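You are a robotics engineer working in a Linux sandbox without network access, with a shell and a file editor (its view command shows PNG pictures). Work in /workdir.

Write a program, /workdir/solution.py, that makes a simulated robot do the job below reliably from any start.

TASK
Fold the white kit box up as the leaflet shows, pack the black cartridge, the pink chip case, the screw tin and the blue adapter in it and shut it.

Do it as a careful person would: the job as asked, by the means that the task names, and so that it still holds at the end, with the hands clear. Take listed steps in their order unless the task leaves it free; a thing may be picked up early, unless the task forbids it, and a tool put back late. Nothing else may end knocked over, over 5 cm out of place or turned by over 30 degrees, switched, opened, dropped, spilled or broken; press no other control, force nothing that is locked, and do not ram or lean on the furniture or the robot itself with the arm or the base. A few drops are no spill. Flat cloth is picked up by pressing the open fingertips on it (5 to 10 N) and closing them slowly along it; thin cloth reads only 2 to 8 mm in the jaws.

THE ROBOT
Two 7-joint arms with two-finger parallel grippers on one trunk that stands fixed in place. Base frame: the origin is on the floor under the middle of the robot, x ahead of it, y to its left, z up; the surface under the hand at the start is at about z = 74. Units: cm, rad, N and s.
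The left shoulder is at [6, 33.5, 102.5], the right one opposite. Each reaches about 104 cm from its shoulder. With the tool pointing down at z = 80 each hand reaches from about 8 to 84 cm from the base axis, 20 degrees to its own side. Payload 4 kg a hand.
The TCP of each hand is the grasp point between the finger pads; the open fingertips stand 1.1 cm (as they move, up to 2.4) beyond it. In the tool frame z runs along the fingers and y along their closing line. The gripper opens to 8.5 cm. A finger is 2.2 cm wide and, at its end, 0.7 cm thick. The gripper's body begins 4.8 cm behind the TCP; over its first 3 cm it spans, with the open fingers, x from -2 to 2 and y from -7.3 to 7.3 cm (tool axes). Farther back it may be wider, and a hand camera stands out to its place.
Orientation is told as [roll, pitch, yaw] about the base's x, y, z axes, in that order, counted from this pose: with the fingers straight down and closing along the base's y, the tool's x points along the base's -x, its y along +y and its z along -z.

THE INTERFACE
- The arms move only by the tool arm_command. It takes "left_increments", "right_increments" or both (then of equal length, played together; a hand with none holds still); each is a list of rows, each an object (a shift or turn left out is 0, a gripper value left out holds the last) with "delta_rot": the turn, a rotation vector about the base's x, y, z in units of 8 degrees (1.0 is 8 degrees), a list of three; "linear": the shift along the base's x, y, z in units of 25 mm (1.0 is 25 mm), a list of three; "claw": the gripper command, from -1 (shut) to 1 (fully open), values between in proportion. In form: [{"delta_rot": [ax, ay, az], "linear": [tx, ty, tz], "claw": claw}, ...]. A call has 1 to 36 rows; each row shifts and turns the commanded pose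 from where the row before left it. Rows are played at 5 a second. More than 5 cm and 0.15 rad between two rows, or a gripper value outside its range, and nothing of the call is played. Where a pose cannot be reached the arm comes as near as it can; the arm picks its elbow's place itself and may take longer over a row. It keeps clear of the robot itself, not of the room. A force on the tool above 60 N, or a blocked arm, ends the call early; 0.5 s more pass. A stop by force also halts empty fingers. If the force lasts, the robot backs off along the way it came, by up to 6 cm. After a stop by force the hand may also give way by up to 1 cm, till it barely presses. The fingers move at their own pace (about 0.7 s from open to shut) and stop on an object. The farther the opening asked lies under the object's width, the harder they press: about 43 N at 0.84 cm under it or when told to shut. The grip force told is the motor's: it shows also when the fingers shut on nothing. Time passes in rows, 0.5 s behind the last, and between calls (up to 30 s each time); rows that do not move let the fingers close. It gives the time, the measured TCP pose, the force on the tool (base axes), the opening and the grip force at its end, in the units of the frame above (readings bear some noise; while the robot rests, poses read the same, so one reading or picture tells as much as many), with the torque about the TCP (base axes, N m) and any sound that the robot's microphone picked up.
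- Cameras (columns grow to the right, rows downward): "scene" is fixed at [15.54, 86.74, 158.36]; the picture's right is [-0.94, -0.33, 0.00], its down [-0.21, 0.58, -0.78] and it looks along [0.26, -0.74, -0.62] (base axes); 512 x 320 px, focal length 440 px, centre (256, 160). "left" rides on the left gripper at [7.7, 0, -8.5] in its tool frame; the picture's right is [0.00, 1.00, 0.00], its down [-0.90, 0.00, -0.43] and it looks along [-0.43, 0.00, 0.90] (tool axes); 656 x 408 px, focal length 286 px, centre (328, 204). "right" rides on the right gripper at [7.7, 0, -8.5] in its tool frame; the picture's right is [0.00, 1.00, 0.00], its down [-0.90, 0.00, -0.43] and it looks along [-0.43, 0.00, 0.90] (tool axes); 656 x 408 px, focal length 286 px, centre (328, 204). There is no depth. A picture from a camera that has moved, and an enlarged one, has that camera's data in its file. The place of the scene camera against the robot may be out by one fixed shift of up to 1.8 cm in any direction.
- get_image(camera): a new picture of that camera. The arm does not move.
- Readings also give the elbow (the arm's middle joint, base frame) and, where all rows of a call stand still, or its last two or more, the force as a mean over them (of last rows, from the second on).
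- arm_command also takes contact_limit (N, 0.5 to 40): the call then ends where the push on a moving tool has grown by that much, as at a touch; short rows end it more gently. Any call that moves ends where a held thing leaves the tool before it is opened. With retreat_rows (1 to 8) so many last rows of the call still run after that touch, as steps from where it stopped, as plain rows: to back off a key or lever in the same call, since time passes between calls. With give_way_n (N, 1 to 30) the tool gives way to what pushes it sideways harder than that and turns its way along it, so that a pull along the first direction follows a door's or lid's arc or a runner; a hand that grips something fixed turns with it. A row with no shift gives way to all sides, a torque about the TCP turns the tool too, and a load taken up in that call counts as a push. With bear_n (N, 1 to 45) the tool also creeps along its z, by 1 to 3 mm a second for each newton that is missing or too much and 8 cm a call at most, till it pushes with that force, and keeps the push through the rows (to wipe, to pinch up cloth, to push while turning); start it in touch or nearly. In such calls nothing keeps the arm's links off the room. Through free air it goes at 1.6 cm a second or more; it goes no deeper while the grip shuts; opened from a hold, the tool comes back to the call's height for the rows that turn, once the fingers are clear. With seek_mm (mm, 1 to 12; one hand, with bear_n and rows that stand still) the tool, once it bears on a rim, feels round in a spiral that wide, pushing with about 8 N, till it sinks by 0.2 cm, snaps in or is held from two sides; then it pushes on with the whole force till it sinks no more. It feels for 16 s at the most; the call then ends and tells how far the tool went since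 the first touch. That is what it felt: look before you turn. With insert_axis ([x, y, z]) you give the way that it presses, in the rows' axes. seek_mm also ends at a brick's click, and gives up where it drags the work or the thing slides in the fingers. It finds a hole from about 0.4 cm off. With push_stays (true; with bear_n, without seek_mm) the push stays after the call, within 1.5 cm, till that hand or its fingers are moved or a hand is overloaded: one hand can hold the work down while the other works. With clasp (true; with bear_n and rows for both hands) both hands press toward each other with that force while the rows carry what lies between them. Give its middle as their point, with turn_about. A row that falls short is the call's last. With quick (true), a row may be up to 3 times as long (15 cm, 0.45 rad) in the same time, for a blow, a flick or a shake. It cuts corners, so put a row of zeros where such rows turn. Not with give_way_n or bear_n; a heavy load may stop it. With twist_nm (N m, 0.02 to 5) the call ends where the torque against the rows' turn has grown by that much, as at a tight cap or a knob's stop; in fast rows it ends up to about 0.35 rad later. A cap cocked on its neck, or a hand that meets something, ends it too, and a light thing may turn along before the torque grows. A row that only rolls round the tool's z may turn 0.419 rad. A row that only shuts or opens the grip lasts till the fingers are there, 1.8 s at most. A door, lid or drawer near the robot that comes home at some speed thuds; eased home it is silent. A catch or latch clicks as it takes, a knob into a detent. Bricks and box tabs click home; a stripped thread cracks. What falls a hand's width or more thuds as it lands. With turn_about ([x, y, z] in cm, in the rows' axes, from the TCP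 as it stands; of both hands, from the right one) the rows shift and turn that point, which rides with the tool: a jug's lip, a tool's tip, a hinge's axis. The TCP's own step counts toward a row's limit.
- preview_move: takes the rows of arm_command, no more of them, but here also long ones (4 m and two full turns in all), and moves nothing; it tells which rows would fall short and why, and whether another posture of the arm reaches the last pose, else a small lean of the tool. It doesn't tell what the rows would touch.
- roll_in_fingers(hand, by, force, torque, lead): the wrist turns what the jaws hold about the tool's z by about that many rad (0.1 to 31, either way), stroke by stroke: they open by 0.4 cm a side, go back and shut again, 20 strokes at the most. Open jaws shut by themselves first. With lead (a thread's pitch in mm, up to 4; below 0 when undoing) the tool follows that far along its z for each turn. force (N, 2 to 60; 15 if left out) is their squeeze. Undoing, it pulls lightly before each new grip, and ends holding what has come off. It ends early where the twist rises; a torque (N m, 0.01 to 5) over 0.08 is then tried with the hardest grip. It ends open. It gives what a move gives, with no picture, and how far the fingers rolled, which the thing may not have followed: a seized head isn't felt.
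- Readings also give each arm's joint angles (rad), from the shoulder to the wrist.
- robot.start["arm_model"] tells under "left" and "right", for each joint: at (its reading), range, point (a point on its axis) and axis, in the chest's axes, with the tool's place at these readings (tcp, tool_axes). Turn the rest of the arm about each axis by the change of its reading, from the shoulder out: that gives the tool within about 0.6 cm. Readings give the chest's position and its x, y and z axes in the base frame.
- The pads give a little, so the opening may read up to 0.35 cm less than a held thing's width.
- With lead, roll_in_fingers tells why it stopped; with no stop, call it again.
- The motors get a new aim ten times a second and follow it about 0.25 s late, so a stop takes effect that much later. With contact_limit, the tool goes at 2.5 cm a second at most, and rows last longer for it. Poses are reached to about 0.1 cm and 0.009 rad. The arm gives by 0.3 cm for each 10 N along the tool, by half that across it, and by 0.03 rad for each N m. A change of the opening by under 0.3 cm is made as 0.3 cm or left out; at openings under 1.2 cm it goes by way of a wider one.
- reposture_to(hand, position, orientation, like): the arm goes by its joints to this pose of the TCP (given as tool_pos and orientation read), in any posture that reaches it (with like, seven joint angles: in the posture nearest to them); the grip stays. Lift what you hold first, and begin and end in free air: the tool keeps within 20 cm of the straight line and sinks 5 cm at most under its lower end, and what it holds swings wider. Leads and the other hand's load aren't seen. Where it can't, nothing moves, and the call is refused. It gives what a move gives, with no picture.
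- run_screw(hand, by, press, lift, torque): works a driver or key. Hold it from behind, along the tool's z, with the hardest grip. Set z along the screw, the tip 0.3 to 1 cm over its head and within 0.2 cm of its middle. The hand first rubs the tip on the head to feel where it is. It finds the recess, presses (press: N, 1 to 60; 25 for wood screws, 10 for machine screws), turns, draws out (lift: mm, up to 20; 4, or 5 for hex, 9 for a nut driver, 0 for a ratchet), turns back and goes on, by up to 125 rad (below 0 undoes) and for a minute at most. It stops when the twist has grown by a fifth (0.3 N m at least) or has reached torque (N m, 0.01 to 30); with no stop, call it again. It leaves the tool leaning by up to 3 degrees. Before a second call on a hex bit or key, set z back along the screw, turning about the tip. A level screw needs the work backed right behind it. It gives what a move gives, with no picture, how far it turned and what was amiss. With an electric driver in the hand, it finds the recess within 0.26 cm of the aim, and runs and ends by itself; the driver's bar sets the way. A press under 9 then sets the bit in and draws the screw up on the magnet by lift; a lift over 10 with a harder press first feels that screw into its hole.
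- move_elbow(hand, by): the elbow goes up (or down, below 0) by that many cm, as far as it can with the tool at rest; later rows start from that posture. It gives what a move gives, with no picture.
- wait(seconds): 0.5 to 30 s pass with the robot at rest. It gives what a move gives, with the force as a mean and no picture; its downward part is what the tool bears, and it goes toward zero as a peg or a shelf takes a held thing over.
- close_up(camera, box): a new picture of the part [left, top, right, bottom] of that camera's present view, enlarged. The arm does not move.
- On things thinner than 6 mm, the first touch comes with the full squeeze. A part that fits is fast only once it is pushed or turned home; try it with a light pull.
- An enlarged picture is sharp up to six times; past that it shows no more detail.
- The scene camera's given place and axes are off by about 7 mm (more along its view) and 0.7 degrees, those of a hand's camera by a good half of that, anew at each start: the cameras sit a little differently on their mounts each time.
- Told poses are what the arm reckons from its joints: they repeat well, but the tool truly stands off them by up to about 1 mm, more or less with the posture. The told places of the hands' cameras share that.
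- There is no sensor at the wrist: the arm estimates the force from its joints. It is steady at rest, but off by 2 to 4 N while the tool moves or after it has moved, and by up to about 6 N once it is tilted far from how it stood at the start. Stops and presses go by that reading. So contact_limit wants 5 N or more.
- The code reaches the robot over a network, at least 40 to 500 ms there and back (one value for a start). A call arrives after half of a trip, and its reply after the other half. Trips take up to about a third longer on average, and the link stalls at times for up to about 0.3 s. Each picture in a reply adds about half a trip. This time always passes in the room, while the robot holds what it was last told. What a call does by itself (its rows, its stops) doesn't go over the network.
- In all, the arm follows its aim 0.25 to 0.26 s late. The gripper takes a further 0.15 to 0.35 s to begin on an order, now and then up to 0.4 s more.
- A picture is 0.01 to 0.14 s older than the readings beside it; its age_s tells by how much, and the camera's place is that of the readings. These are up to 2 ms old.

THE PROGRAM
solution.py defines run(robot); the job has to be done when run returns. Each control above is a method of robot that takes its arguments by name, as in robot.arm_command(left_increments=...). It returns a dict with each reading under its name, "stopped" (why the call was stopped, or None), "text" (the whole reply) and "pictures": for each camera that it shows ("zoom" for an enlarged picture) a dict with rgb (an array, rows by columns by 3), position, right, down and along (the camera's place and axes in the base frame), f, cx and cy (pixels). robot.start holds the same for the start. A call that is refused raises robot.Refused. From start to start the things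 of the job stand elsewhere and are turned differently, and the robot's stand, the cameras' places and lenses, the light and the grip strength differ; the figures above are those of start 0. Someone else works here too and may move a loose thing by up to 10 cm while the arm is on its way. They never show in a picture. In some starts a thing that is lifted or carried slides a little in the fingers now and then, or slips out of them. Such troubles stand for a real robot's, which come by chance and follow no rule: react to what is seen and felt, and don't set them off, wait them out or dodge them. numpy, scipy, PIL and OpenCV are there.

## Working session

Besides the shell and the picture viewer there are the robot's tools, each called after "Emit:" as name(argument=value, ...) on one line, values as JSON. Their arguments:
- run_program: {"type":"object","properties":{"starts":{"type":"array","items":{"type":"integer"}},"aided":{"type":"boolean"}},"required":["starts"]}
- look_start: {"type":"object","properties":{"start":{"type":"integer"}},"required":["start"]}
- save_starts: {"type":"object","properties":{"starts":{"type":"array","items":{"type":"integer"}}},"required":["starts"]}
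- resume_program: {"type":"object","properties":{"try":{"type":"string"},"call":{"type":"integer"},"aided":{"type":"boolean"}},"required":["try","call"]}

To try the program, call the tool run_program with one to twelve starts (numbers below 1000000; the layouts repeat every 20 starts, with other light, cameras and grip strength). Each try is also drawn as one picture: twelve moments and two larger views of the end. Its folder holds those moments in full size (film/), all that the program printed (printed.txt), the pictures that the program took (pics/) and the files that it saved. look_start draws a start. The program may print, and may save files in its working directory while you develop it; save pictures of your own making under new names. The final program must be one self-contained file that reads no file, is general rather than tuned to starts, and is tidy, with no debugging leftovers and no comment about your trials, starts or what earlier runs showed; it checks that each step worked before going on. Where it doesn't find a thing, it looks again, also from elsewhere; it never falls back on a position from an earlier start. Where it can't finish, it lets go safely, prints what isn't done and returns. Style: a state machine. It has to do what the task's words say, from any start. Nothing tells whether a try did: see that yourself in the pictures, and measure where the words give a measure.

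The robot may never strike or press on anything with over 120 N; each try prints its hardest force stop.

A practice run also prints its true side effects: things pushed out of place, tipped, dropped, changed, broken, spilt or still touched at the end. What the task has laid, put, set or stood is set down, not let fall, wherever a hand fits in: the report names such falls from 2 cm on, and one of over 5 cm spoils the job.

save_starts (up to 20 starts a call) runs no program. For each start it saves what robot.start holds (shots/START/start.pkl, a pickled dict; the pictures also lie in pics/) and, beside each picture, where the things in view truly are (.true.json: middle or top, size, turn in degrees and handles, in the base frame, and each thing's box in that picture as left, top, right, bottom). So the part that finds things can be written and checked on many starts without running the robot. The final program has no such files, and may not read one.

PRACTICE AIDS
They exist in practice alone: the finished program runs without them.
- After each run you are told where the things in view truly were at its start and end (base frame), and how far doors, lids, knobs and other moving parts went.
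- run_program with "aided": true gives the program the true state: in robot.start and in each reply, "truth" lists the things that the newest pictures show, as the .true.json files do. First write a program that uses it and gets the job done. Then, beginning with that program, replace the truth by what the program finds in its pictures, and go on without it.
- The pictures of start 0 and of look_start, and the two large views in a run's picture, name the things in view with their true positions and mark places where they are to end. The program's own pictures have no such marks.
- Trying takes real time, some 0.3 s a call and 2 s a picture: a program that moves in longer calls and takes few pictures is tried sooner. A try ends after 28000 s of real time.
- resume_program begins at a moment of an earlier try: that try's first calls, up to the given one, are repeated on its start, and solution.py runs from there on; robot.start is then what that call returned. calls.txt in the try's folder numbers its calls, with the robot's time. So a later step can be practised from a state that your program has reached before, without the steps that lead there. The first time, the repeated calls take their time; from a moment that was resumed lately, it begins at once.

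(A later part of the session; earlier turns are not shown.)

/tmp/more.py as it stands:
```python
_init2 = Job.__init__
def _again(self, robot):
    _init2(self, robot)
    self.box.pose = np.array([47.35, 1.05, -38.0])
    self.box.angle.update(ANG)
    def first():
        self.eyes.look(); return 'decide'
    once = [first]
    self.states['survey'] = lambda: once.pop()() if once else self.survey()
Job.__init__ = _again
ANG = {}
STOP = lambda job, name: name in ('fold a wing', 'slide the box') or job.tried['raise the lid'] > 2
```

```bash
cd /workdir && cat src/7_job.py; cat src/dev.py
```

```text
# ------------------------------------------------------------------------------------- the job

class Job:
    """The state machine. Each state does its step and names the next; `decide` goes by what is seen."""

    ATTEMPTS = {'move a part aside': 10, 'fold a side': 7, 'fold ears': 6, 'roll the front wall': 4, 'slide the box': 8,
                "lift the lid's edge": 4, 'raise the lid': 4, 'fold a wing': 8, 'pack a part': 16, 'shut the lid': 4,
                'press the lid': 3, 'survey': 12}
    # For each step: the lines that have to be in reach, and where the fingers need room.
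    NEEDS = {'fold a side': ((), SIDE_FINGER_AREA), 'fold ears': (TRAY_LINES, []),
             'roll the front wall': (TRAY_LINES[2:], FRONT_FINGER_AREA), "lift the lid's edge": (LID_LINES, LID_FINGER_AREA),
             'raise the lid': (LID_LINES[1:], LID_FINGER_AREA), 'fold a wing': (WING_LINES, []),
             'pack a part': (LID_LINES[2:], []), 'shut the lid': (LID_LINES[3:], [])}

    def __init__(self, robot):
        self.arms = Arms(robot)
        self.box = Box()
        self.eyes = Eyes(robot, self.arms, self.box)
        self.parts = self.eyes.parts
        self.plan = Planner(self.arms, self.box, self.parts, self.eyes.table)
        self.subject = None         # the panel, side, part or goal that the present state works on
        self.held = None            # (hand, part, width) while a part is in the fingers
        self.tried = dict.fromkeys([*self.ATTEMPTS, *PARTS], 0)
        self.states = {'survey': self.survey, 'decide': self.decide, 'move a part aside': self.move_aside,
                       'slide the box': self.slide_box, 'fold a side': self.fold_side, 'fold ears': self.fold_ears,
                       'roll the front wall': self.roll_front_wall, "lift the lid's edge": self.lift_lid_edge,
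                       'raise the lid': self.raise_lid, 'fold a wing': self.fold_wing, 'pack a part': self.pack,
                       'shut the lid': self.shut, 'press the lid': self.press_lid, 'draw back': self.draw_back}

    def run(self):
        state = 'survey'
        while state != 'done':
            if state in self.ATTEMPTS:
                self.tried[state] += 1
                if self.tried[state] > self.ATTEMPTS[state]:
                    return self.give_up(state)
            try:
                state = self.states[state]()
            except Trouble as trouble:
                print(f'{state}: {trouble}')
                state = 'survey'

    # ---- what is seen, and what follows from it

    @property
    def height(self):
        return HIGH_HOVER if self.box.top() > HOVER - 3 else HOVER

    def packed(self, name):
        return name in self.parts and self.box.holds(self.parts[name])

    def survey(self):
        """At the start, and after any trouble: free the hands and look at everything anew."""
        self.let_go()
        self.eyes.survey()
        for hand in HANDS:
            self.arms.turn_shoulder_forward(hand)
        return 'decide'

    def next_step(self):
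        """The first step of the leaflet that is still to be done, and its subject."""
        angle, box = self.box.angle, self.box
        if not box.front_locked():
            for side in HANDS:
                if angle[side + ' side'] < 70:
                    return 'fold a side', side
            for side in HANDS[::-1]:
                if min(angle[side + ' front ear'], angle[side + ' back ear']) < 68:
                    return 'fold ears', side
            return 'roll the front wall', None
        if box.lid_down() and angle['lid flap'] < 15:
            return "lift the lid's edge", None
        if angle['back wall'] < 38:
            return 'raise the lid', None
        for side in HANDS:
            if angle[side + ' lid wing'] < 82 and not any(map(self.packed, PARTS)):
                return 'fold a wing', side
        for name in PARTS:
            if not self.packed(name):
                return 'pack a part', name
        if not box.flap_tucked():
            return 'shut the lid', None
        return 'draw back' if box.is_shut() else 'press the lid', None

    def decide(self):
        """Choose the next step, but first make room for it and bring the box within reach."""
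        state, self.subject = self.next_step()
        if state not in self.NEEDS:
            return state
        lines, finger_area = self.NEEDS[state]
        goal = self.plan.box_pose(lines, finger_area)
        hemmed = self.plan.hemmed_in()
        if any(name in hemmed for name in self.plan.blocking(goal, finger_area) + [self.subject]):
            goal = self.plan.box_pose(lines, finger_area, shunned=hemmed)
        blocking = [name for name in self.plan.blocking(goal, finger_area) if name not in hemmed]
        if not blocking and self.subject in self.parts and self.subject not in hemmed and self.plan.lies_badly(self.subject):
            blocking = [self.subject]
        if blocking:
            self.subject = blocking[0], goal
            return 'move a part aside'
        if length(goal - self.box.pose) > 0:
            self.subject = goal
            return 'slide the box'
        return state

    def confirm(self, pose, shift=1.5, expected=None):
        """Look whether the box still lies where it was taken to be."""
        self.eyes.look(expected)
        if length(self.box.pose[:2] - pose[:2]) > shift or abs(wrap(self.box.pose[2] - pose[2])) > 4 * shift:
            raise Trouble('the box is no longer where it was')

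    # ---- folding

    def stance_for(self, name):
        return Stance(self.arms, self.box, name, self.plan.pusher(name))

    def take_stance(self, name, pusher_at, holder_at, lean, force, pusher_z=0.0):
        stance = self.stance_for(name)
        stance.approach(pusher_at, holder_at)
        if name == 'front wall':
            self.arms.swing_elbow_out(stance.holder)
        self.confirm(stance.frame)
        stance.descend((pusher_at, max(pusher_z, 1.0)), (holder_at, 1.8, lean))
        stance.bear_down(force, None if pusher_z else pusher_at)
        self.confirm(stance.frame, 1.0)
        return stance

    def leave(self, stance, expected, height=HOVER + 3):
        """Lift both hands and look at the creases that have been worked on."""
        stance.withdraw(height)
        self.eyes.look(expected)
        return 'decide'

    def fold_side(self):
        side = self.subject
        stance = self.take_stance(side + ' side', SIDE_HEIGHT + 1, -8.2, 25, 28)
        stance.fold_side()
        return self.leave(stance, {side + ' side': 82, side + ' front ear': -10, side + ' back ear': -10})

    def fold_ears(self):
        side = self.subject
        stance = self.take_stance(side + ' ears', 3.0, -8.2, 25, 22, pusher_z=6.0)
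        for end, ear in ((SIDE[side], ' front ear'), (-SIDE[side], ' back ear')):
            if self.box.angle[side + ear] < 68:
                stance.fold_ear(end, self.box.angle[side + ' side'])
        return self.leave(stance, {side + ' side': 80, side + ' front ear': 82, side + ' back ear': 82})

    def roll_front_wall(self):
        stance = self.take_stance('front wall', FLOOR_U + WALL + WALL_TOP + INNER_WALL + 1, -3.5, 20, 28)
        if self.box.angle['wall top'] + self.box.angle['inner wall'] > 80:
            stance.right_front_wall()
        else:
            if self.box.front_edge_height() < 1.3:
                stance.crease_wall_top()
            stance.curl_front_wall()
            stance.turn_inner_wall_down()
        stance.lock_front_wall()
        return self.leave(stance, LOCKED)

    def lift_lid_edge(self):
        """Bend the flap's edge just off the table, so that a finger can raise the lid by it."""
        stance = self.take_stance('lid flap', FLAP + 1, -8.5, 20, 24)
        stance.lift_edge(0, FLAP, 40, 1.6)
        stance.let_down(0, FLAP, 40)
        return self.leave(stance, {'lid flap': 26})

    def raise_lid(self):
        stance = self.stance_for('lid')
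        stance.approach(FLAP_U + FLAP + 1, -6.85, self.height)
        self.confirm(stance.frame)
        stance.descend((FLAP_U + FLAP + 1, 1.0), (-6.85, 6.1, 30))
        stance.brace()
        slope = self.box.angle['back wall'] + self.box.angle['lid']
        if slope < 33:
            stance.tilt_lid(max(slope, 0), self.box.angle['lid flap'])
        stance.raise_lid()
        if self.box.angle['back wall'] < 16:
            stance.lift_back_wall()
        stance.raise_back_wall()
        stance.release_brace()
        return self.leave(stance, RAISED, HIGH_HOVER)

    def fold_wing(self):
        wing = self.subject + ' lid wing'
        stance = WingStance(self.arms, self.box, wing, self.plan.pusher(wing))
        stance.approach_wing()
        self.confirm(stance.frame, expected=RAISED)
        stance.descend_to_wing()
        stance.bear_down(28)
        self.confirm(stance.frame, 1.0)
        if self.box.angle[wing] < 55:
            stance.swing_wing()
        stance.press_wing()
        return self.leave(stance, {wing: 94}, HIGH_HOVER)

    def shut(self):
        stance = self.stance_for('shutting')
        stance.approach(17, -8, HIGH_HOVER)
        self.confirm(stance.frame)
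        stance.descend((14.5, 4.6, 35), (-6.85, 6.1, 30))
        stance.brace()
        self.confirm(stance.frame, 1.0)
        stance.bring_lid_over(self.box.angle['back wall'], self.box.angle['lid'])
        stance.release_brace()
        stance.roll_lid(72)
        self.box.angle.update({'back wall': 90, 'lid': 72, 'left back ear': 90, 'right back ear': 90})
        self.confirm(stance.frame)
        stance.tuck_flap(min(self.box.angle['lid flap'], 54))
        self.box.angle['lid flap'] = 90
        self.eyes.look({'lid': 83})
        if self.box.angle['lid'] < 76:
            raise Trouble('the flap has not gone in')
        stance.press_lid()
        return self.leave(stance, SHUT, HIGH_HOVER)

    def press_lid(self):
        """Press home a lid whose flap is in, but which still stands proud."""
        stance = self.stance_for('shutting')
        stance.approach(17, -3.5, HIGH_HOVER)
        self.confirm(stance.frame, 1.0)
        stance.press_lid()
        return self.leave(stance, SHUT, HIGH_HOVER)

    def slide_box(self):
        """Take the box by a standing wall and slide it over the table."""
        arms, start = self.arms, self.box.pose.copy()
        hand, path, gap = self.plan.slide(self.subject)
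        arms.travel({hand: altered(path[0], z=self.height)}, self.height, start[1])
        self.confirm(start, 0.8)
        arms.make_way(hand, path)
        arms.lower({hand: path[0]})
        arms.set_gap(hand, gap)
        try:
            arms.move({hand: [altered(pose, gap=gap) for pose in path]}, step=1.0, turn=2.5, dwell=0.4)
        finally:
            turn = arms.pose[hand][3] - path[0][3]
            self.eyes.move_box(np.r_[placed([*arms.pose[hand][:2], turn], start[:2] - path[0][:2]), start[2] + wrap(turn)])
        arms.set_gap(hand, path[-1][5])
        return self.look_back(hand)

    # ---- the parts

    def aim(self, hand, name, grip):
        """Look at a part from close by and set the grip on it."""
        self.eyes.look()
        if name not in self.eyes.in_sight and not self.plan.hidden(name, self.arms.pose[hand]):
            raise Trouble(f'the {name} is not in sight')
        aimed = follow_part(grip, name, self.parts[name])
        if length(aimed[:2] - grip[:2]) > 2 or abs(wrap(aimed[3] - grip[3])) > 15:
            raise Trouble(f'the {name} is no longer where it was')
        return aimed

    def pick(self, name, goals, for_packing):
        """Go to a part, look at it once more from close by, take it and bring it low over the table to one of the goals."""
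        arms, height = self.arms, self.height
        _, hand, grip, width = self.plan.grip(name, goals, for_packing)
        arms.travel({hand: altered(grip, z=height)}, height, self.box.pose[1])
        arms.lower({hand: altered(grip, z=7.0)}, touch=14)
        grip = self.aim(hand, name, grip)
        arms.lower({hand: altered(grip, z=grip[2] + 2.2)})
        grip = self.aim(hand, name, grip)
        arms.lower({hand: grip})
        arms.set_gap(hand, width - 1.0)
        way = self.plan.way(name, hand, arms.pose[hand], goals, self.plan.obstacles(name))[1]
        self.held = hand, name, width
        del self.parts[name]
        gripped, = self.eyes.views([hand])
        self.carry(way)
        return hand, gripped

    def carry(self, path):
        hand, name, width = self.held
        if self.arms.gap(hand) > width - 0.6:
            self.arms.make_way(hand, path)
            self.arms.move({hand: path}, step=2.0, dwell=0.2)
        if abs(self.arms.gap(hand) - width + 0.1) > 0.4:
            raise Trouble(f'the {name} is not in the fingers')

    def set_down(self):
        """Lower what is held until it bears, open the fingers a little and draw them out."""
        arms, (hand, name, width) = self.arms, self.held
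        pose = arms.pose[hand]
        if arms.gap(hand) > width - 0.6:
            self.parts[name] = np.r_[pose[:2], pose[3] + 90 * (width > PARTS[name][0][0])]
            lowest = GRIP_HEIGHT + FINGER * abs(sin(pose[4])) + CARD * self.packed(name) - 0.2
            arms.move({hand: [altered(pose, z=lowest)]}, step=0.5, dwell=0.2, touch=8, exact=False)
            arms.set_gap(hand, max(arms.gap(hand), width) + 0.8)
        self.held = None
        arms.move({hand: [altered(arms.pose[hand], z=max(arms.pose[hand][2], 3.5))]}, step=1.0, exact=False)

    def move_aside(self):
        name, goal = self.subject
        hand, _ = self.pick(name, [self.plan.parking(name, goal)], False)
        self.set_down()
        return self.look_back(hand)

    def pack(self):
        name, arms, box = self.subject, self.arms, self.box
        if name not in self.parts:
            print(f'The {name} is not in sight.')
            return 'survey'
        hand, gripped = self.pick(name, self.plan.gates(), True)
        gate = arms.pose[hand]
        turn = arms.roll_to(hand, altered(gate, azimuth=box.pose[2] + 180))
        turned = [altered(gate, azimuth=gate[3] + share * turn) for share in (0.5, 1)]
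        self.carry(turned + [altered(turned[-1], z=LOOKING_HEIGHT)])
        self.confirm(box.pose.copy(), 3)
        sag = self.eyes.sag(name, gripped)
        self.tried[name] += 1
        if sag > 0.75 and self.tried[name] < 4:
            raise Trouble(f'the {name} has slid in the fingers')
        self.carry_in(sag)
        self.set_down()
        return self.look_back(hand)

    def carry_in(self, sag):
        """Take the held part over the wall to its place; back again if the box is then not where it was."""
        (hand, name, _), pose = self.held, self.box.pose.copy()
        outside, slot = altered(self.arms.pose[hand], z=CROSSING_HEIGHT + sag), self.plan.slot(name)
        self.carry([outside, altered(outside, x=slot[0], y=slot[1], azimuth=pose[2] + 180)])
        try:
            self.confirm(pose, 0.7)
        except Trouble:
            self.carry([outside])
            raise

    def look_back(self, hand):
        self.arms.lift(self.height, [hand])
        self.eyes.look()
        return 'decide'

    # ---- the end

    def draw_back(self):
        self.arms.lift(HIGH_HOVER)
        print('The box is folded, packed and shut.')
        return 'done'

    def let_go(self):
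        """Set down whatever a hand holds, and open a hand that is shut on the box."""
        if self.held:
            self.set_down()
        for hand in HANDS:
            if 0 < self.arms.pose[hand][5] < 1:
                self.arms.set_gap(hand, 3.0)

    def give_up(self, state):
        try:
            self.let_go()
            self.arms.lift(HIGH_HOVER)
        except Trouble as trouble:
            print(f'The hands could not be drawn back: {trouble}')
        if self.box.pose is None:
            print('Not done: the box was not found, so nothing is folded, packed or shut.')
            return
        missing = [name for name in PARTS if not self.packed(name)]
        print(f"Not done: gave up at '{state}'. The next step would be to {self.next_step()[0]}; "
              f"not packed: {', '.join(missing) or 'nothing'}; the lid is {'' if self.box.is_shut() else 'not '}shut.")


def run(robot):
    Job(robot).run()
# ---------------- dev logging
import pickle, time
TRUTH = {}; LOG = []; DEV = {'n': 0, 'last': {}, 'verbose': VERBOSE}
AB = {'left side':'SL','right side':'SR','left front ear':'fl','right front ear':'fr','left back ear':'bl','right back ear':'br','front wall':'F','wall top':'T','inner wall':'I','back wall':'B','lid':'L','left lid wing':'wl','right lid wing':'wr','lid flap':'fp'}
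def take_truth(r):
    for t in r.get('truth') or []:
        TRUTH[t['name'].replace('white kit box', '').strip() or 'box'] = t
def changes(key='last'):
    last = DEV.setdefault(key, {}); o = ''
    for n, a in AB.items():
        if n in TRUTH and abs(TRUTH[n]['now'] - last.get(n, 0)) > 1.5:
            last[n] = TRUTH[n]['now']; o += f' {a}={last[n]:.0f}'
    for n in ['box'] + list(PARTS):
        if n in TRUTH:
            t = TRUTH[n]; q = np.r_[t['centre'], t['yaw'] / 5, t.get('tilt', 0) / 5]
            if n not in last or np.abs(q - last[n]).max() > 0.35:
                last[n] = q; o += f" {n.split()[0]}({q[0]:.1f} {q[1]:.1f} {q[2]-74:.1f} y{wrap(t['yaw']+90):.0f}" + (f" t{t['tilt']}" if t.get('tilt') else '') + ')'
    return o
def note(*a): DEV['file'].write(' '.join(map(str, a)) + '\n'); DEV['file'].flush()
class Spy:
    def __init__(s, robot):
        s.r = robot; s.Refused = robot.Refused; s.start = robot.start
        if 'left_tool_pos' not in s.start: s.start = robot.wait(seconds=0.5)
        take_truth(robot.start); s.keep('start', s.start, {})
    def keep(s, name, r, k):
        e = {a: b for a, b in r.items() if a not in ('pictures', 'arm_model')}
        e.update(wall=time.time(), call=DEV['n'], what=name, state=DEV.get('state'), pictures={c: {a: b for a, b in p.items() if a != 'rgb'} for c, p in r.get('pictures', {}).items()})
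        LOG.append(e)
    def __getattr__(s, name):
        def f(**k):
            DEV['n'] += 1
            r = getattr(s.r, name)(**k); take_truth(r); s.keep(name, r, k)
            if name == 'arm_command':
                o = f"#{DEV['n']}"; job = DEV.get('job'); P = job.box.pose if job and job.box.pose is not None else np.zeros(3)
                for h in HANDS:
                    if h + '_increments' in k:
                        ax = Rotation.from_euler('xyz', r[h + '_orientation']).as_matrix() @ TOOL_DOWN
                        p = np.array(r[h + '_tool_pos']) + ax[:, 2] * tip_beyond_tcp(r[h + '_grip_width']); q = local(P, p); F = local(P * [0, 0, 1], r[h + '_force'])
                        o += f" {h[0].upper()}[{q[0]:.1f} {q[1]:.1f} {p[2]-74:.2f}|{F[0]:.0f} {F[1]:.0f} {r[h + '_force'][2]:.0f}" + (f"|w{r[h + '_grip_width']} {r[h + '_grip_force']:.0f}N" if r[h + '_grip_width'] > .05 else '') + (f"|j7 {np.degrees(r[h + '_joint angles'][6]):.0f}" if p[2] > 84 else '') + ']'
                ex = [l for l in r['text'].split('\n') if l and not l.startswith(('clock', 'left_', 'right_', 'chest', 'left joints', 'right joints', 'stops so far', 'truth'))]
                note(o, changes(), *(['  !', str(ex)[:300]] if ex else []))
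            elif (c := changes()): note(f"#{DEV['n']} {name}", c)
            return r
        return f
def spy_eyes(job):
    eyes = job.eyes
    def report(tag, t0):
        b = job.box
        if b.pose is None: return note('   ~', tag, 'no box')
        o = f"   ~{tag} #{DEV['n']} {time.process_time()-t0:.1f}s q{DEV.get('q', 0):.2f} box({b.pose[0]:.1f} {b.pose[1]:.1f} {wrap(b.pose[2]):.1f})"
        last = DEV.setdefault('est', {})
        for n, a in AB.items():
            if abs(b.angle[n] - last.get(n, 0)) > 1.5:
                last[n] = b.angle[n]; o += f' {a}={b.angle[n]:.0f}' + (f"/{TRUTH[n]['now']:.0f}" if n in TRUTH else '')
        for n, p in job.parts.items():
            if n in eyes.in_sight:
                if n in TRUTH:
                    e = length(p[:2] - TRUTH[n]['centre'][:2]); a = 0 if n == ROUND_PART else wrap(p[2] - TRUTH[n]['yaw'] - 90, 180)
                    if e > 0.45 or abs(a) > 6: o += f" BAD {n.split()[0]} {e:.2f} {a:.0f}"
                if n not in last or length(p[:2] - last[n]) > 0.5:
                    last[n] = p[:2].copy(); o += f" {n.split()[0]}({p[0]:.1f} {p[1]:.1f} {p[2]:.0f})"
        o += ' sight ' + ''.join(n[:2] + ',' for n in PARTS if n in eyes.in_sight)
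        note(o)
    def wrapf(name):
        f = getattr(eyes, name)
        def g(*a, **k):
            t0 = time.process_time()
            LOG.append({'what': 'eyes.' + name, 'call': DEV['n'], 'args': a, 'pose': None if job.box.pose is None else job.box.pose.copy(), 'angle': dict(job.box.angle),
                        'parts': {n: p.copy() for n, p in job.parts.items()}, 'mounts': {h: m.copy() for h, m in eyes.mounts.items()}, 'wood': dict(eyes.wood)})
            try: return f(*a, **k)
            finally: report(name, t0)
        setattr(eyes, name, g)
    wrapf('look'); wrapf('survey')
    adopt, slid = eyes.adopt, eyes.sag
    def adopt2(match):
        DEV['q'] = match.quality(3); return adopt(match)
    def slid2(name, before):
        g = slid(name, before); note(f'   ~sag {g:.1f}'); return g
    eyes.adopt = adopt2; eyes.sag = slid2
def run(robot):
    DEV['file'] = open('log.txt', 'w')
    job = DEV['job'] = Job(Spy(robot))
    spy_eyes(job)
    def wrapped(name, f):
        def g():
            DEV['state'] = name
            if name != 'decide': note(f"== {name} {job.subject if isinstance(job.subject, str) else np.round(job.subject, 1) if isinstance(job.subject, np.ndarray) else job.subject and job.subject[0]} #{DEV['n']} t={job.arms.reading['clock']:.0f}")
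            if STOP and STOP(job, name): raise SystemExit
            try: return f()
            except Trouble as t: note('!! ', t); raise
            finally:
                if name != 'decide' and VERBOSE: print(f"#{DEV['n']} {name}:{changes('state')}" if False else f"#{DEV['n']} {name}:{changes('st')}")
        return g
    job.states = {n: wrapped(n, f) for n, f in job.states.items()}
    try: job.run()
    except SystemExit: pass
    finally:
        pickle.dump(LOG, open('log.pkl', 'wb')); print('calls', DEV['n'], 'clock', job.arms.reading['clock'])
```

```bash
cd /workdir && V=0 ./build dev && cat v/fw.py && cat v/resm.py && cat /tmp/m1.py
```

```text
"""front wall step: F/T/I after each call of the first attempt"""
import sys,glob,pickle,numpy as np
for d in sorted(sum([glob.glob('/workdir/runs/'+g) for g in sys.argv[1:]],[])):
    try: L=pickle.load(open(d+'/log.pkl','rb'))
    except Exception: continue
    T={}; rows=[]; on=False
    for e in L:
        if e['what'].startswith('eyes.'): continue
        T.update({t['name'].replace('white kit box','').strip():t for t in e.get('truth') or []})
        if e['state']=='roll the front wall' and e['what']=='arm_command' and 'wall top' in T:
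            rows.append((e['call'],[T[k]['now'] for k in('front wall','wall top','inner wall')],e['text'].count('click')))
    k=[i for i,r in enumerate(rows) if r[1][0]>80]
    if not k: print(d[-14:],'-'); continue
    k=k[0]
    print(d.split('/')[-1].ljust(13),' '.join('%.0f/%.0f/%.0f'%tuple(r[1])+'*'*r[2] for r in rows[max(k-6,0):k+12]))
"""resm.py more.py 'STATE' RUN...: dev solution that resumes any of these runs at the first STATE (or RUN:CALL); prints the calls"""
import sys,pickle,subprocess,os,re,numpy as np
f=lambda d:{k:np.round(v,4).tolist() for k,v in d.items()}
S=[]
for run in sys.argv[3:]:
    if ':' in run: run,call=run.split(':'); call=int(call)
    else: call=int(re.search(r'== '+sys.argv[2]+r'.*#(\d+)',open(f'/workdir/runs/{run}/log.txt').read()).group(1))
    L=pickle.load(open(f'/workdir/runs/{run}/log.pkl','rb'))
    e=[e for e in L if e['what'].startswith('eyes.') and e['call']>=call][0]
    r=[x for x in L if 'left_tool_pos' in x and x['call']<=call][-1]
    S.append(dict(key=list(r['left_tool_pos'])+list(r['right_tool_pos']),pose=np.round(e['pose'],3).tolist(),angle=f(e['angle']),parts=f(e['parts']),mounts=f(e['mounts']),wood=f(e['wood']),front=float([x for x in L if x['what']=='eyes.look'][0]['pose'][0]-19)))
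    print(run,call)
src=f'''
_init = Job.__init__
def _resumed(self, robot):
    _init(self, robot)
    r = self.arms.reading
    e = min({S}, key=lambda e: length(np.r_[r['left_tool_pos'], r['right_tool_pos']] - e['key']))
    self.box.pose = np.array(e['pose']); self.box.angle = e['angle']
    self.parts.update({{k: np.array(v) for k, v in e['parts'].items()}})
    for h, m in e['mounts'].items(): self.eyes.mounts[h][:] = m
    self.eyes.wood.update(e['wood'])
    t = self.eyes.table; t.front = e['front']; t.taken = lambda p: np.zeros(p.shape[:-1], bool)
    first = [globals().get('FIRST', 'decide')]
    self.states['survey'] = lambda: first.pop() if first and first[0] != 'survey' else self.survey()
Job.__init__ = _resumed
'''+open(sys.argv[1]).read()
open('/tmp/extra.py','w').write(src); subprocess.run(['/workdir/build','dev','/tmp/extra.py'],env=dict(os.environ,V='0'))
STOP = lambda job, name: DEV.setdefault('seen', []).append(name) or DEV['seen'].count('roll the front wall') > 1 or name not in ('survey', 'decide', 'roll the front wall')
_push = Stance.push; _right = Stance.right_front_wall
def _fine(self, points, counter=0.0, step=0.6, dwell=0.0):
    for p in points: note('  ->', np.round(p, 2)); _push(self, [p], counter, step, dwell)
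def _right2(self):
    Stance.push = _fine; _right(self); Stance.push = _push
Stance.right_front_wall = _right2
```

Emit:
run_program(starts=[1039,72,110,71,76,111], aided=true)

```text
start 1039: the program ran to its end; ended at 664 s after 277 calls; force stops 1, the hardest at 60 N; side effects: none; picture: runs/094_start1039/film.png
truly, at the start (base frame, cm): white kit box middle [39.9, -13.1, 74.1], turned -98.0 degrees; black cartridge middle [59.0, 5.6, 74.9], turned -141.0 degrees; white kit box inside top [40.1, -13.1, 74.3], turned -98.0 degrees; pink chip case middle [50.0, 11.2, 75.0], turned 54.0 degrees; screw tin middle [32.8, -34.4, 75.0], turned 178.0 degrees; blue adapter middle [50.9, -36.3, 74.8], turned -17.0 degrees; white kit box left side middle [41.5, -2.4, 74.1], turned to 0.0 degrees (shut 90.0, open 0.0); white kit box left back ear middle [50.9, -3.8, 74.1], turned to 0.0 degrees (shut 90.0, open 0.0); white kit box left front ear middle [31.8, -1.0, 74.1], turned to -0.0 degrees (shut 90.0, open 0.0); white kit box right back ear middle [47.8, -25.1, 74.1], turned to 0.0 degrees (shut 90.0, open 0.0); white kit box right side middle [38.4, -23.8, 74.1], turned to 0.0 degrees (shut 90.0, open 0.0); white kit box left lid wing middle [60.1, -6.1, 74.1], turned to 0.0 degrees (shut 90.0, open 0.0); joystick cover middle [44.5, -53.0, 76.3], turned -88.0 degrees; fire button middle [32.5, -49.5, 75.4], turned -90.0 degrees; white kit box right lid wing middle [57.2, -25.5, 74.1], turned to 0.0 degrees (shut 90.0, open 0.0); white kit box back wall middle [49.4, -14.4, 74.1], turned to -0.0 degrees (shut 90.0, open 0.0)
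truly, at the end (base frame, cm): white kit box middle [34.8, -7.7, 74.1], turned -120.0 degrees; black cartridge middle [59.0, 5.6, 74.9], turned -141.0 degrees; white kit box inside top [34.9, -7.8, 74.3], turned -120.0 degrees; pink chip case middle [50.0, 11.2, 75.0], turned 54.0 degrees; screw tin middle [32.8, -34.4, 75.0], turned 178.0 degrees; blue adapter middle [50.9, -36.3, 74.8], turned -17.0 degrees; white kit box lid flap middle [48.9, -15.9, 88.4], turned to -66.5 degrees (shut 90.0, open 0.0); white kit box wall top middle [28.6, -4.2, 78.5], turned to 85.2 degrees (shut 90.0, open 0.0); white kit box inner wall middle [28.9, -4.4, 76.4], turned to 93.8 degrees (shut 90.0, open 0.0); white kit box front wall middle [28.3, -4.0, 76.3], turned to 89.3 degrees (shut 90.0, open 0.0); white kit box left side middle [39.1, -0.2, 76.3], turned to 89.8 degrees (shut 90.0, open 0.0); white kit box right side middle [30.4, -15.2, 76.3], turned to 89.8 degrees (shut 90.0, open 0.0); white kit box lid middle [46.2, -14.3, 81.4], turned to 71.3 degrees (shut 90.0, open 0.0); white kit box right lid wing middle [41.3, -22.9, 81.6], turned to -1.2 degrees (shut 90.0, open 0.0); white kit box left lid wing middle [51.2, -5.9, 81.6], turned to -1.2 degrees (shut 90.0, open 0.0); white kit box left back ear middle [44.4, -6.1, 76.3], turned to 79.7 degrees (shut 90.0, open 0.0)
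truly, parts that move: white kit box left side turns from 90 (shut) to 0 (open) degrees: 0 at the start, 0 to 146.1 on the way, 89.8 at the end; white kit box left back ear turns from 90 (shut) to 0 (open) degrees: 0 at the start, -27.9 to 143.7 on the way, 79.7 at the end; white kit box left front ear turns from 90 (shut) to 0 (open) degrees: -0 at the start, -27.9 to 144.8 on the way, 89.5 at the end; white kit box right back ear turns from 90 (shut) to 0 (open) degrees: 0 at the start, -26.1 to 145.2 on the way, 88.3 at the end; white kit box right side turns from 90 (shut) to 0 (open) degrees: 0 at the start, 0 to 145.5 on the way, 89.8 at the end; white kit box left lid wing turns from 90 (shut) to 0 (open) degrees: 0 at the start, -1.2 to 0.3 on the way, -1.2 at the end; white kit box right lid wing turns from 90 (shut) to 0 (open) degrees: 0 at the start, -1.2 to 0.2 on the way, -1.2 at the end; white kit box back wall turns from 90 (shut) to 0 (open) degrees: -0 at the start, -0.3 to 25.3 on the way, 6.3 at the end
raise the lid: a move was stopped (stopped in row 3 (left hand): the force on the tool passed its limit at 60 N (the readings are from after the stop); the commanded pose is now the measured one)
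Not done: gave up at 'raise the lid'. The next step would be to raise the lid; not packed: black cartridge, pink chip case, screw tin, blue adapter; the lid is not shut.
calls 277 clock 663.9

start 72: the program ran to its end; ended at 928 s after 419 calls; force stops 0; side effects: none; picture: runs/094_start72/film.png
truly, at the start (base frame, cm): white kit box middle [45.1, 3.5, 74.2], turned 9.0 degrees; black cartridge middle [68.0, 25.1, 74.9], turned 120.0 degrees; white kit box inside top [45.1, 3.6, 74.3], turned 9.0 degrees; pink chip case middle [60.6, 10.4, 75.0], turned 120.0 degrees; screw tin middle [64.7, -28.9, 75.0], turned 20.0 degrees; blue adapter middle [62.9, -13.9, 74.8], turned -59.0 degrees; white kit box inner wall middle [47.4, -10.9, 74.2], turned to 0.0 degrees (shut 90.0, open 0.0); white kit box wall top middle [47.0, -8.4, 74.2], turned to 0.0 degrees (shut 90.0, open 0.0); white kit box front wall middle [46.7, -6.0, 74.2], turned to -0.0 degrees (shut 90.0, open 0.0); white kit box left front ear middle [36.0, -7.9, 74.2], turned to -0.0 degrees (shut 90.0, open 0.0); white kit box back wall middle [43.6, 12.9, 74.2], turned to -0.1 degrees (shut 90.0, open 0.0); white kit box lid middle [42.2, 21.9, 74.1], turned to 0.1 degrees (shut 90.0, open 0.0); white kit box right front ear middle [57.3, -4.5, 74.2], turned to -0.0 degrees (shut 90.0, open 0.0); white kit box left lid wing middle [32.4, 20.6, 74.1], turned to 0.0 degrees (shut 90.0, open 0.0); white kit box left back ear middle [33.0, 11.1, 74.2], turned to 0.0 degrees (shut 90.0, open 0.0); white kit box right lid wing middle [51.8, 23.7, 74.1], turned to 0.0 degrees (shut 90.0, open 0.0)
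truly, at the end (base frame, cm): white kit box inside top [44.4, 0.5, 74.3], turned -52.0 degrees; white kit box wall top middle [38.7, -4.0, 78.5], turned to 86.0 degrees (shut 90.0, open 0.0); white kit box inner wall middle [39.0, -3.8, 76.4], turned to 93.0 degrees (shut 90.0, open 0.0); white kit box front wall middle [38.4, -4.2, 76.3], turned to 89.3 degrees (shut 90.0, open 0.0); white kit box lid flap middle [39.3, -3.6, 76.3], turned to 88.2 degrees (shut 90.0, open 0.0); white kit box lid middle [44.7, 0.7, 78.2], turned to 92.0 degrees (shut 90.0, open 0.0); white kit box back wall middle [50.1, 4.9, 76.3], turned to 90.0 degrees (shut 90.0, open 0.0); white kit box left lid wing middle [39.5, 6.9, 76.6], turned to 92.9 degrees (shut 90.0, open 0.0); white kit box right lid wing middle [49.5, -5.8, 76.6], turned to 94.8 degrees (shut 90.0, open 0.0); white kit box left side middle [38.9, 7.2, 76.3], turned to 89.3 degrees (shut 90.0, open 0.0); white kit box right side middle [49.6, -6.5, 76.3], turned to 89.3 degrees (shut 90.0, open 0.0); leaflet middle [84.0, 2.6, 87.3], turned -92.0 degrees; nylon spacer middle [56.1, 46.7, 74.7], turned -90.0 degrees; joystick cover middle [49.5, -43.0, 76.3], turned -88.0 degrees
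truly, parts that move: white kit box inner wall turns from 90 (shut) to 0 (open) degrees: 0 at the start, -0.4 to 107.4 on the way, 93 at the end; white kit box wall top turns from 90 (shut) to 0 (open) degrees: 0 at the start, 0 to 98.4 on the way, 86 at the end; white kit box front wall turns from 90 (shut) to 0 (open) degrees: -0 at the start, -0.1 to 90.7 on the way, 89.3 at the end; white kit box left front ear turns from 90 (shut) to 0 (open) degrees: -0 at the start, -22.7 to 146.4 on the way, 89.5 at the end; white kit box back wall turns from 90 (shut) to 0 (open) degrees: -0.1 at the start, -0.1 to 90.6 on the way, 90 at the end; white kit box lid turns from 90 (shut) to 0 (open) degrees: 0.1 at the start, -0.3 to 92 on the way, 92 at the end; white kit box right front ear turns from 90 (shut) to 0 (open) degrees: -0 at the start, -17 to 147 on the way, 89.5 at the end; white kit box left lid wing turns from 90 (shut) to 0 (open) degrees: 0 at the start, 0 to 161.5 on the way, 92.9 at the end
The box is folded, packed and shut.
calls 419 clock 927.4

start 110: the program ran to its end; ended at 963 s after 427 calls; force stops 0; side effects: none; picture: runs/094_start110/film.png
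truly, at the start (base frame, cm): white kit box middle [44.5, -4.0, 74.1], turned -126.0 degrees; black cartridge middle [50.5, 24.6, 74.9], turned -168.0 degrees; white kit box inside top [44.6, -4.1, 74.3], turned -126.0 degrees; pink chip case middle [64.0, 11.9, 75.0], turned -135.0 degrees; screw tin middle [37.0, -34.5, 75.0], turned 103.0 degrees; blue adapter middle [43.1, -26.4, 74.8], turned 90.0 degrees; white kit box right lid wing middle [54.0, -23.0, 74.1], turned to 0.0 degrees (shut 90.0, open 0.0); white kit box right back ear middle [45.8, -18.3, 74.1], turned to 0.0 degrees (shut 90.0, open 0.0); white kit box left front ear middle [42.9, 10.5, 74.1], turned to -0.0 degrees (shut 90.0, open 0.0); joystick cover middle [44.5, -48.0, 76.3], turned -88.0 degrees; white kit box right side middle [38.1, -12.7, 74.1], turned to 0.0 degrees (shut 90.0, open 0.0); white kit box lid middle [59.5, -14.9, 74.1], turned to 0.0 degrees (shut 90.0, open 0.0); white kit box left side middle [50.9, 4.8, 74.1], turned to 0.0 degrees (shut 90.0, open 0.0); white kit box back wall middle [52.2, -9.6, 74.1], turned to -0.0 degrees (shut 90.0, open 0.0); white kit box wall top middle [34.7, 3.1, 74.1], turned to -0.0 degrees (shut 90.0, open 0.0); white kit box inner wall middle [32.8, 4.6, 74.1], turned to 0.0 degrees (shut 90.0, open 0.0)
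truly, at the end (base frame, cm): white kit box inside top [43.8, -1.7, 74.3], turned -120.0 degrees; white kit box wall top middle [37.5, 2.0, 78.5], turned to 86.7 degrees (shut 90.0, open 0.0); white kit box front wall middle [37.2, 2.2, 76.3], turned to 89.3 degrees (shut 90.0, open 0.0); white kit box inner wall middle [37.8, 1.8, 76.4], turned to 92.4 degrees (shut 90.0, open 0.0); white kit box lid flap middle [38.1, 1.7, 76.3], turned to 88.0 degrees (shut 90.0, open 0.0); white kit box lid middle [44.1, -1.8, 78.2], turned to 92.1 degrees (shut 90.0, open 0.0); white kit box back wall middle [50.0, -5.3, 76.3], turned to 89.8 degrees (shut 90.0, open 0.0); white kit box right lid wing middle [39.8, -8.7, 76.6], turned to 94.3 degrees (shut 90.0, open 0.0); white kit box left lid wing middle [48.0, 5.2, 76.6], turned to 94.6 degrees (shut 90.0, open 0.0); white kit box right side middle [39.2, -9.1, 76.3], turned to 89.3 degrees (shut 90.0, open 0.0); white kit box left side middle [48.0, 5.9, 76.3], turned to 89.3 degrees (shut 90.0, open 0.0); leaflet middle [83.7, -14.0, 87.3], turned -91.0 degrees; joystick cover middle [44.5, -48.0, 76.3], turned -88.0 degrees
truly, parts that move: white kit box right lid wing turns from 90 (shut) to 0 (open) degrees: 0 at the start, 0 to 165.5 on the way, 94.3 at the end; white kit box right back ear turns from 90 (shut) to 0 (open) degrees: 0 at the start, -26.7 to 145.9 on the way, 89.5 at the end; white kit box left front ear turns from 90 (shut) to 0 (open) degrees: -0 at the start, -21.7 to 144.1 on the way, 89.5 at the end; white kit box right side turns from 90 (shut) to 0 (open) degrees: 0 at the start, 0 to 145.7 on the way, 89.3 at the end; white kit box lid turns from 90 (shut) to 0 (open) degrees: 0 at the start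, -0.4 to 92.1 on the way, 92.1 at the end; white kit box left side turns from 90 (shut) to 0 (open) degrees: 0 at the start, 0 to 143.9 on the way, 89.3 at the end; white kit box back wall turns from 90 (shut) to 0 (open) degrees: -0 at the start, -0.1 to 90.6 on the way, 89.8 at the end; white kit box wall top turns from 90 (shut) to 0 (open) degrees: -0 at the start, -0 to 98.6 on the way, 86.7 at the end
pack a part: the black cartridge is no longer where it was
The box is folded, packed and shut.
calls 427 clock 962.8

start 71: the program ran to its end; ended at 847 s after 411 calls; force stops 0; side effects: none; picture: runs/094_start71/film.png
truly, at the start (base frame, cm): white kit box middle [41.9, -1.6, 74.1], turned -90.0 degrees; black cartridge middle [61.0, 20.5, 74.9], turned -152.0 degrees; white kit box inside top [42.0, -1.6, 74.3], turned -90.0 degrees; pink chip case middle [37.5, 18.4, 75.0], turned 159.0 degrees; screw tin middle [25.6, -18.6, 75.0], turned 112.0 degrees; blue adapter middle [39.5, -20.8, 74.8], turned 168.0 degrees; white kit box left back ear middle [51.4, 9.1, 74.1], turned to 0.0 degrees (shut 90.0, open 0.0); white kit box right back ear middle [51.3, -12.5, 74.1], turned to 0.0 degrees (shut 90.0, open 0.0); white kit box left lid wing middle [60.8, 8.1, 74.1], turned to 0.0 degrees (shut 90.0, open 0.0); white kit box left side middle [41.9, 9.2, 74.1], turned to 0.0 degrees (shut 90.0, open 0.0); white kit box right side middle [41.8, -12.5, 74.1], turned to 0.0 degrees (shut 90.0, open 0.0); white kit box right lid wing middle [60.7, -11.6, 74.1], turned to 0.0 degrees (shut 90.0, open 0.0); joystick cover middle [44.5, -38.0, 76.3], turned -88.0 degrees; white kit box back wall middle [51.4, -1.7, 74.1],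 turned to -0.0 degrees (shut 90.0, open 0.0); white kit box lid middle [60.5, -1.8, 74.1], turned to 0.0 degrees (shut 90.0, open 0.0); white kit box left front ear middle [32.2, 9.2, 74.1], turned to -0.0 degrees (shut 90.0, open 0.0)
truly, at the end (base frame, cm): white kit box inside top [35.8, -4.4, 74.3], turned -120.0 degrees; white kit box wall top middle [29.5, -0.8, 78.5], turned to 86.9 degrees (shut 90.0, open 0.0); white kit box front wall middle [29.2, -0.6, 76.3], turned to 89.3 degrees (shut 90.0, open 0.0); white kit box inner wall middle [29.9, -1.0, 76.4], turned to 92.2 degrees (shut 90.0, open 0.0); white kit box lid flap middle [30.2, -1.1, 76.2], turned to 87.8 degrees (shut 90.0, open 0.0); white kit box lid middle [36.1, -4.6, 78.2], turned to 92.4 degrees (shut 90.0, open 0.0); white kit box back wall middle [42.1, -8.0, 76.3], turned to 89.9 degrees (shut 90.0, open 0.0); white kit box right lid wing middle [31.9, -11.5, 76.5], turned to 91.3 degrees (shut 90.0, open 0.0); white kit box left lid wing middle [40.0, 2.6, 76.5], turned to 93.0 degrees (shut 90.0, open 0.0); white kit box right side middle [31.4, -11.8, 76.3], turned to 89.3 degrees (shut 90.0, open 0.0); white kit box left side middle [40.0, 3.2, 76.3], turned to 89.3 degrees (shut 90.0, open 0.0); joystick cover middle [44.5, -38.0, 76.3], turned -88.0 degrees; fire button middle [32.5, -34.5, 75.4], turned -90.0 degrees; leaflet middle [82.9, -0.8, 87.3], turned -91.0 degrees; fire button middle [32.5, -40.9, 75.4], turned -90.0 degrees
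truly, parts that move: white kit box left back ear turns from 90 (shut) to 0 (open) degrees: 0 at the start, -27.9 to 146.7 on the way, 89.5 at the end; white kit box right back ear turns from 90 (shut) to 0 (open) degrees: 0 at the start, -27.9 to 148.5 on the way, 89.5 at the end; white kit box left lid wing turns from 90 (shut) to 0 (open) degrees: 0 at the start, 0 to 162.9 on the way, 93 at the end; white kit box left side turns from 90 (shut) to 0 (open) degrees: 0 at the start, 0 to 146.3 on the way, 89.3 at the end; white kit box right side turns from 90 (shut) to 0 (open) degrees: 0 at the start, 0 to 146.4 on the way, 89.3 at the end; white kit box right lid wing turns from 90 (shut) to 0 (open) degrees: 0 at the start, 0 to 160.4 on the way, 91.3 at the end; white kit box back wall turns from 90 (shut) to 0 (open) degrees: -0 at the start, -0.1 to 90.6 on the way, 89.9 at the end; white kit box lid turns from 90 (shut) to 0 (open) degrees: 0 at the start, -0.1 to 92.4 on the way, 92.4 at the end
The box is folded, packed and shut.
calls 411 clock 847.1

start 76: the program ran to its end; ended at 973 s after 394 calls; force stops 0; side effects: none; picture: runs/094_start76/film.png
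truly, at the start (base frame, cm): white kit box middle [48.2, -5.9, 74.1], turned -106.0 degrees; black cartridge middle [34.2, 12.6, 74.9], turned 40.0 degrees; white kit box inside top [48.3, -6.0, 74.3], turned -106.0 degrees; pink chip case middle [53.1, 27.0, 75.0], turned 174.0 degrees; screw tin middle [42.8, -27.0, 75.0], turned -26.0 degrees; blue adapter middle [58.9, -31.3, 74.8], turned 12.0 degrees; white kit box right back ear middle [54.3, -19.0, 74.1], turned to 0.0 degrees (shut 90.0, open 0.0); white kit box right side middle [45.1, -16.3, 74.1], turned to 0.0 degrees (shut 90.0, open 0.0); white kit box left side middle [51.2, 4.5, 74.1], turned to 0.0 degrees (shut 90.0, open 0.0); white kit box left front ear middle [41.8, 7.2, 74.1], turned to -0.0 degrees (shut 90.0, open 0.0); joystick cover middle [49.5, -43.0, 76.3], turned -88.0 degrees; white kit box right lid wing middle [63.5, -20.7, 74.1], turned to 0.0 degrees (shut 90.0, open 0.0); white kit box left back ear middle [60.3, 1.8, 74.1], turned to 0.0 degrees (shut 90.0, open 0.0); fire button middle [37.5, -39.5, 75.4], turned -90.0 degrees; white kit box right front ear middle [35.7, -13.5, 74.1], turned to -0.0 degrees (shut 90.0, open 0.0); white kit box back wall middle [57.4, -8.6, 74.1], turned to -0.0 degrees (shut 90.0, open 0.0)
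truly, at the end (base frame, cm): white kit box inside top [45.0, -2.3, 74.3], turned -122.0 degrees; white kit box wall top middle [38.8, 1.5, 78.5], turned to 86.5 degrees (shut 90.0, open 0.0); white kit box inner wall middle [39.2, 1.3, 76.4], turned to 92.6 degrees (shut 90.0, open 0.0); white kit box front wall middle [38.6, 1.7, 76.3], turned to 89.3 degrees (shut 90.0, open 0.0); white kit box lid middle [45.3, -2.5, 78.2], turned to 92.2 degrees (shut 90.0, open 0.0); white kit box lid flap middle [39.5, 1.1, 76.2], turned to 87.9 degrees (shut 90.0, open 0.0); white kit box back wall middle [51.2, -6.2, 76.3], turned to 89.8 degrees (shut 90.0, open 0.0); white kit box right lid wing middle [40.8, -9.3, 76.6], turned to 93.8 degrees (shut 90.0, open 0.0); white kit box left lid wing middle [49.4, 4.4, 76.6], turned to 95.4 degrees (shut 90.0, open 0.0); white kit box right side middle [40.3, -9.6, 76.3], turned to 89.3 degrees (shut 90.0, open 0.0); white kit box left side middle [49.5, 5.1, 76.3], turned to 89.3 degrees (shut 90.0, open 0.0); leaflet middle [88.2, 5.8, 87.3], turned -90.0 degrees; joystick cover middle [49.5, -43.0, 76.3], turned -88.0 degrees; fire button middle [37.5, -39.5, 75.4], turned -90.0 degrees
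truly, parts that move: white kit box right back ear turns from 90 (shut) to 0 (open) degrees: 0 at the start, -27.9 to 141.5 on the way, 89.5 at the end; white kit box right side turns from 90 (shut) to 0 (open) degrees: 0 at the start, 0 to 146.6 on the way, 89.3 at the end; white kit box left side turns from 90 (shut) to 0 (open) degrees: 0 at the start, 0 to 144.7 on the way, 89.3 at the end; white kit box left front ear turns from 90 (shut) to 0 (open) degrees: -0 at the start, -24 to 145.9 on the way, 89.5 at the end; white kit box right lid wing turns from 90 (shut) to 0 (open) degrees: 0 at the start, 0 to 162 on the way, 93.8 at the end; white kit box left back ear turns from 90 (shut) to 0 (open) degrees: 0 at the start, -23.9 to 144.2 on the way, 89.5 at the end; white kit box right front ear turns from 90 (shut) to 0 (open) degrees: -0 at the start, -27.9 to 147.1 on the way, 89.5 at the end; white kit box back wall turns from 90 (shut) to 0 (open) degrees: -0 at the start, -0.1 to 90.7 on the way, 89.8 at the end
The box is folded, packed and shut.
calls 394 clock 971.9

start 111: the program ran to its end; ended at 1022 s after 449 calls; force stops 0; side effects: none; picture: runs/094_start111/film.png
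truly, at the start (base frame, cm): white kit box middle [41.9, -1.6, 74.1], turned -90.0 degrees; black cartridge middle [61.0, 20.5, 74.9], turned -152.0 degrees; white kit box inside top [42.0, -1.6, 74.3], turned -90.0 degrees; pink chip case middle [37.5, 18.4, 75.0], turned 159.0 degrees; screw tin middle [25.6, -18.6, 75.0], turned 112.0 degrees; blue adapter middle [39.5, -20.8, 74.8], turned 168.0 degrees; white kit box left back ear middle [51.4, 9.1, 74.1], turned to 0.0 degrees (shut 90.0, open 0.0); white kit box left side middle [41.9, 9.2, 74.1], turned to 0.0 degrees (shut 90.0, open 0.0); white kit box right side middle [41.8, -12.5, 74.1], turned to 0.0 degrees (shut 90.0, open 0.0); white kit box left lid wing middle [60.8, 8.1, 74.1], turned to 0.0 degrees (shut 90.0, open 0.0); white kit box right back ear middle [51.3, -12.5, 74.1], turned to 0.0 degrees (shut 90.0, open 0.0); white kit box right front ear middle [32.0, -12.4, 74.1], turned to -0.0 degrees (shut 90.0, open 0.0); white kit box back wall middle [51.4, -1.7, 74.1], turned to -0.0 degrees (shut 90.0, open 0.0); white kit box left front ear middle [32.2, 9.2, 74.1], turned to -0.0 degrees (shut 90.0, open 0.0); joystick cover middle [44.5, -38.0, 76.3], turned -88.0 degrees; white kit box lid middle [60.5, -1.8, 74.1], turned to 0.0 degrees (shut 90.0, open 0.0)
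truly, at the end (base frame, cm): white kit box inside top [41.4, -1.7, 74.3], turned -118.0 degrees; white kit box wall top middle [35.0, 1.7, 78.5], turned to 87.6 degrees (shut 90.0, open 0.0); white kit box front wall middle [34.7, 1.9, 76.3], turned to 89.3 degrees (shut 90.0, open 0.0); white kit box inner wall middle [35.3, 1.5, 76.4], turned to 91.4 degrees (shut 90.0, open 0.0); white kit box lid middle [41.7, -1.8, 78.2], turned to 92.0 degrees (shut 90.0, open 0.0); white kit box lid flap middle [35.6, 1.4, 76.3], turned to 88.2 degrees (shut 90.0, open 0.0); white kit box back wall middle [47.9, -5.0, 76.3], turned to 90.0 degrees (shut 90.0, open 0.0); white kit box right lid wing middle [37.8, -8.9, 76.6], turned to 92.8 degrees (shut 90.0, open 0.0); white kit box left lid wing middle [45.3, 5.5, 76.6], turned to 91.8 degrees (shut 90.0, open 0.0); white kit box right side middle [37.3, -9.3, 76.3], turned to 89.3 degrees (shut 90.0, open 0.0); white kit box left side middle [45.3, 6.1, 76.3], turned to 89.3 degrees (shut 90.0, open 0.0); leaflet middle [82.9, -0.8, 87.3], turned -91.0 degrees; joystick cover middle [44.5, -38.0, 76.3], turned -88.0 degrees; fire button middle [32.5, -34.5, 75.4], turned -90.0 degrees
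truly, parts that move: white kit box left back ear turns from 90 (shut) to 0 (open) degrees: 0 at the start, -23.7 to 147.3 on the way, 89.5 at the end; white kit box left side turns from 90 (shut) to 0 (open) degrees: 0 at the start, 0 to 144.6 on the way, 89.3 at the end; white kit box right side turns from 90 (shut) to 0 (open) degrees: 0 at the start, 0 to 146.5 on the way, 89.3 at the end; white kit box left lid wing turns from 90 (shut) to 0 (open) degrees: 0 at the start, -0.3 to 160.9 on the way, 91.8 at the end; white kit box right back ear turns from 90 (shut) to 0 (open) degrees: 0 at the start, -27.9 to 145.4 on the way, 89.5 at the end; white kit box right front ear turns from 90 (shut) to 0 (open) degrees: -0 at the start, -27.9 to 145.1 on the way, 89.5 at the end; white kit box back wall turns from 90 (shut) to 0 (open) degrees: -0 at the start, -0.1 to 90.6 on the way, 90 at the end; white kit box left front ear turns from 90 (shut) to 0 (open) degrees: -0 at the start, -23.7 to 146.3 on the way, 89.5 at the end
The box is folded, packed and shut.
calls 449 clock 1020.8
```

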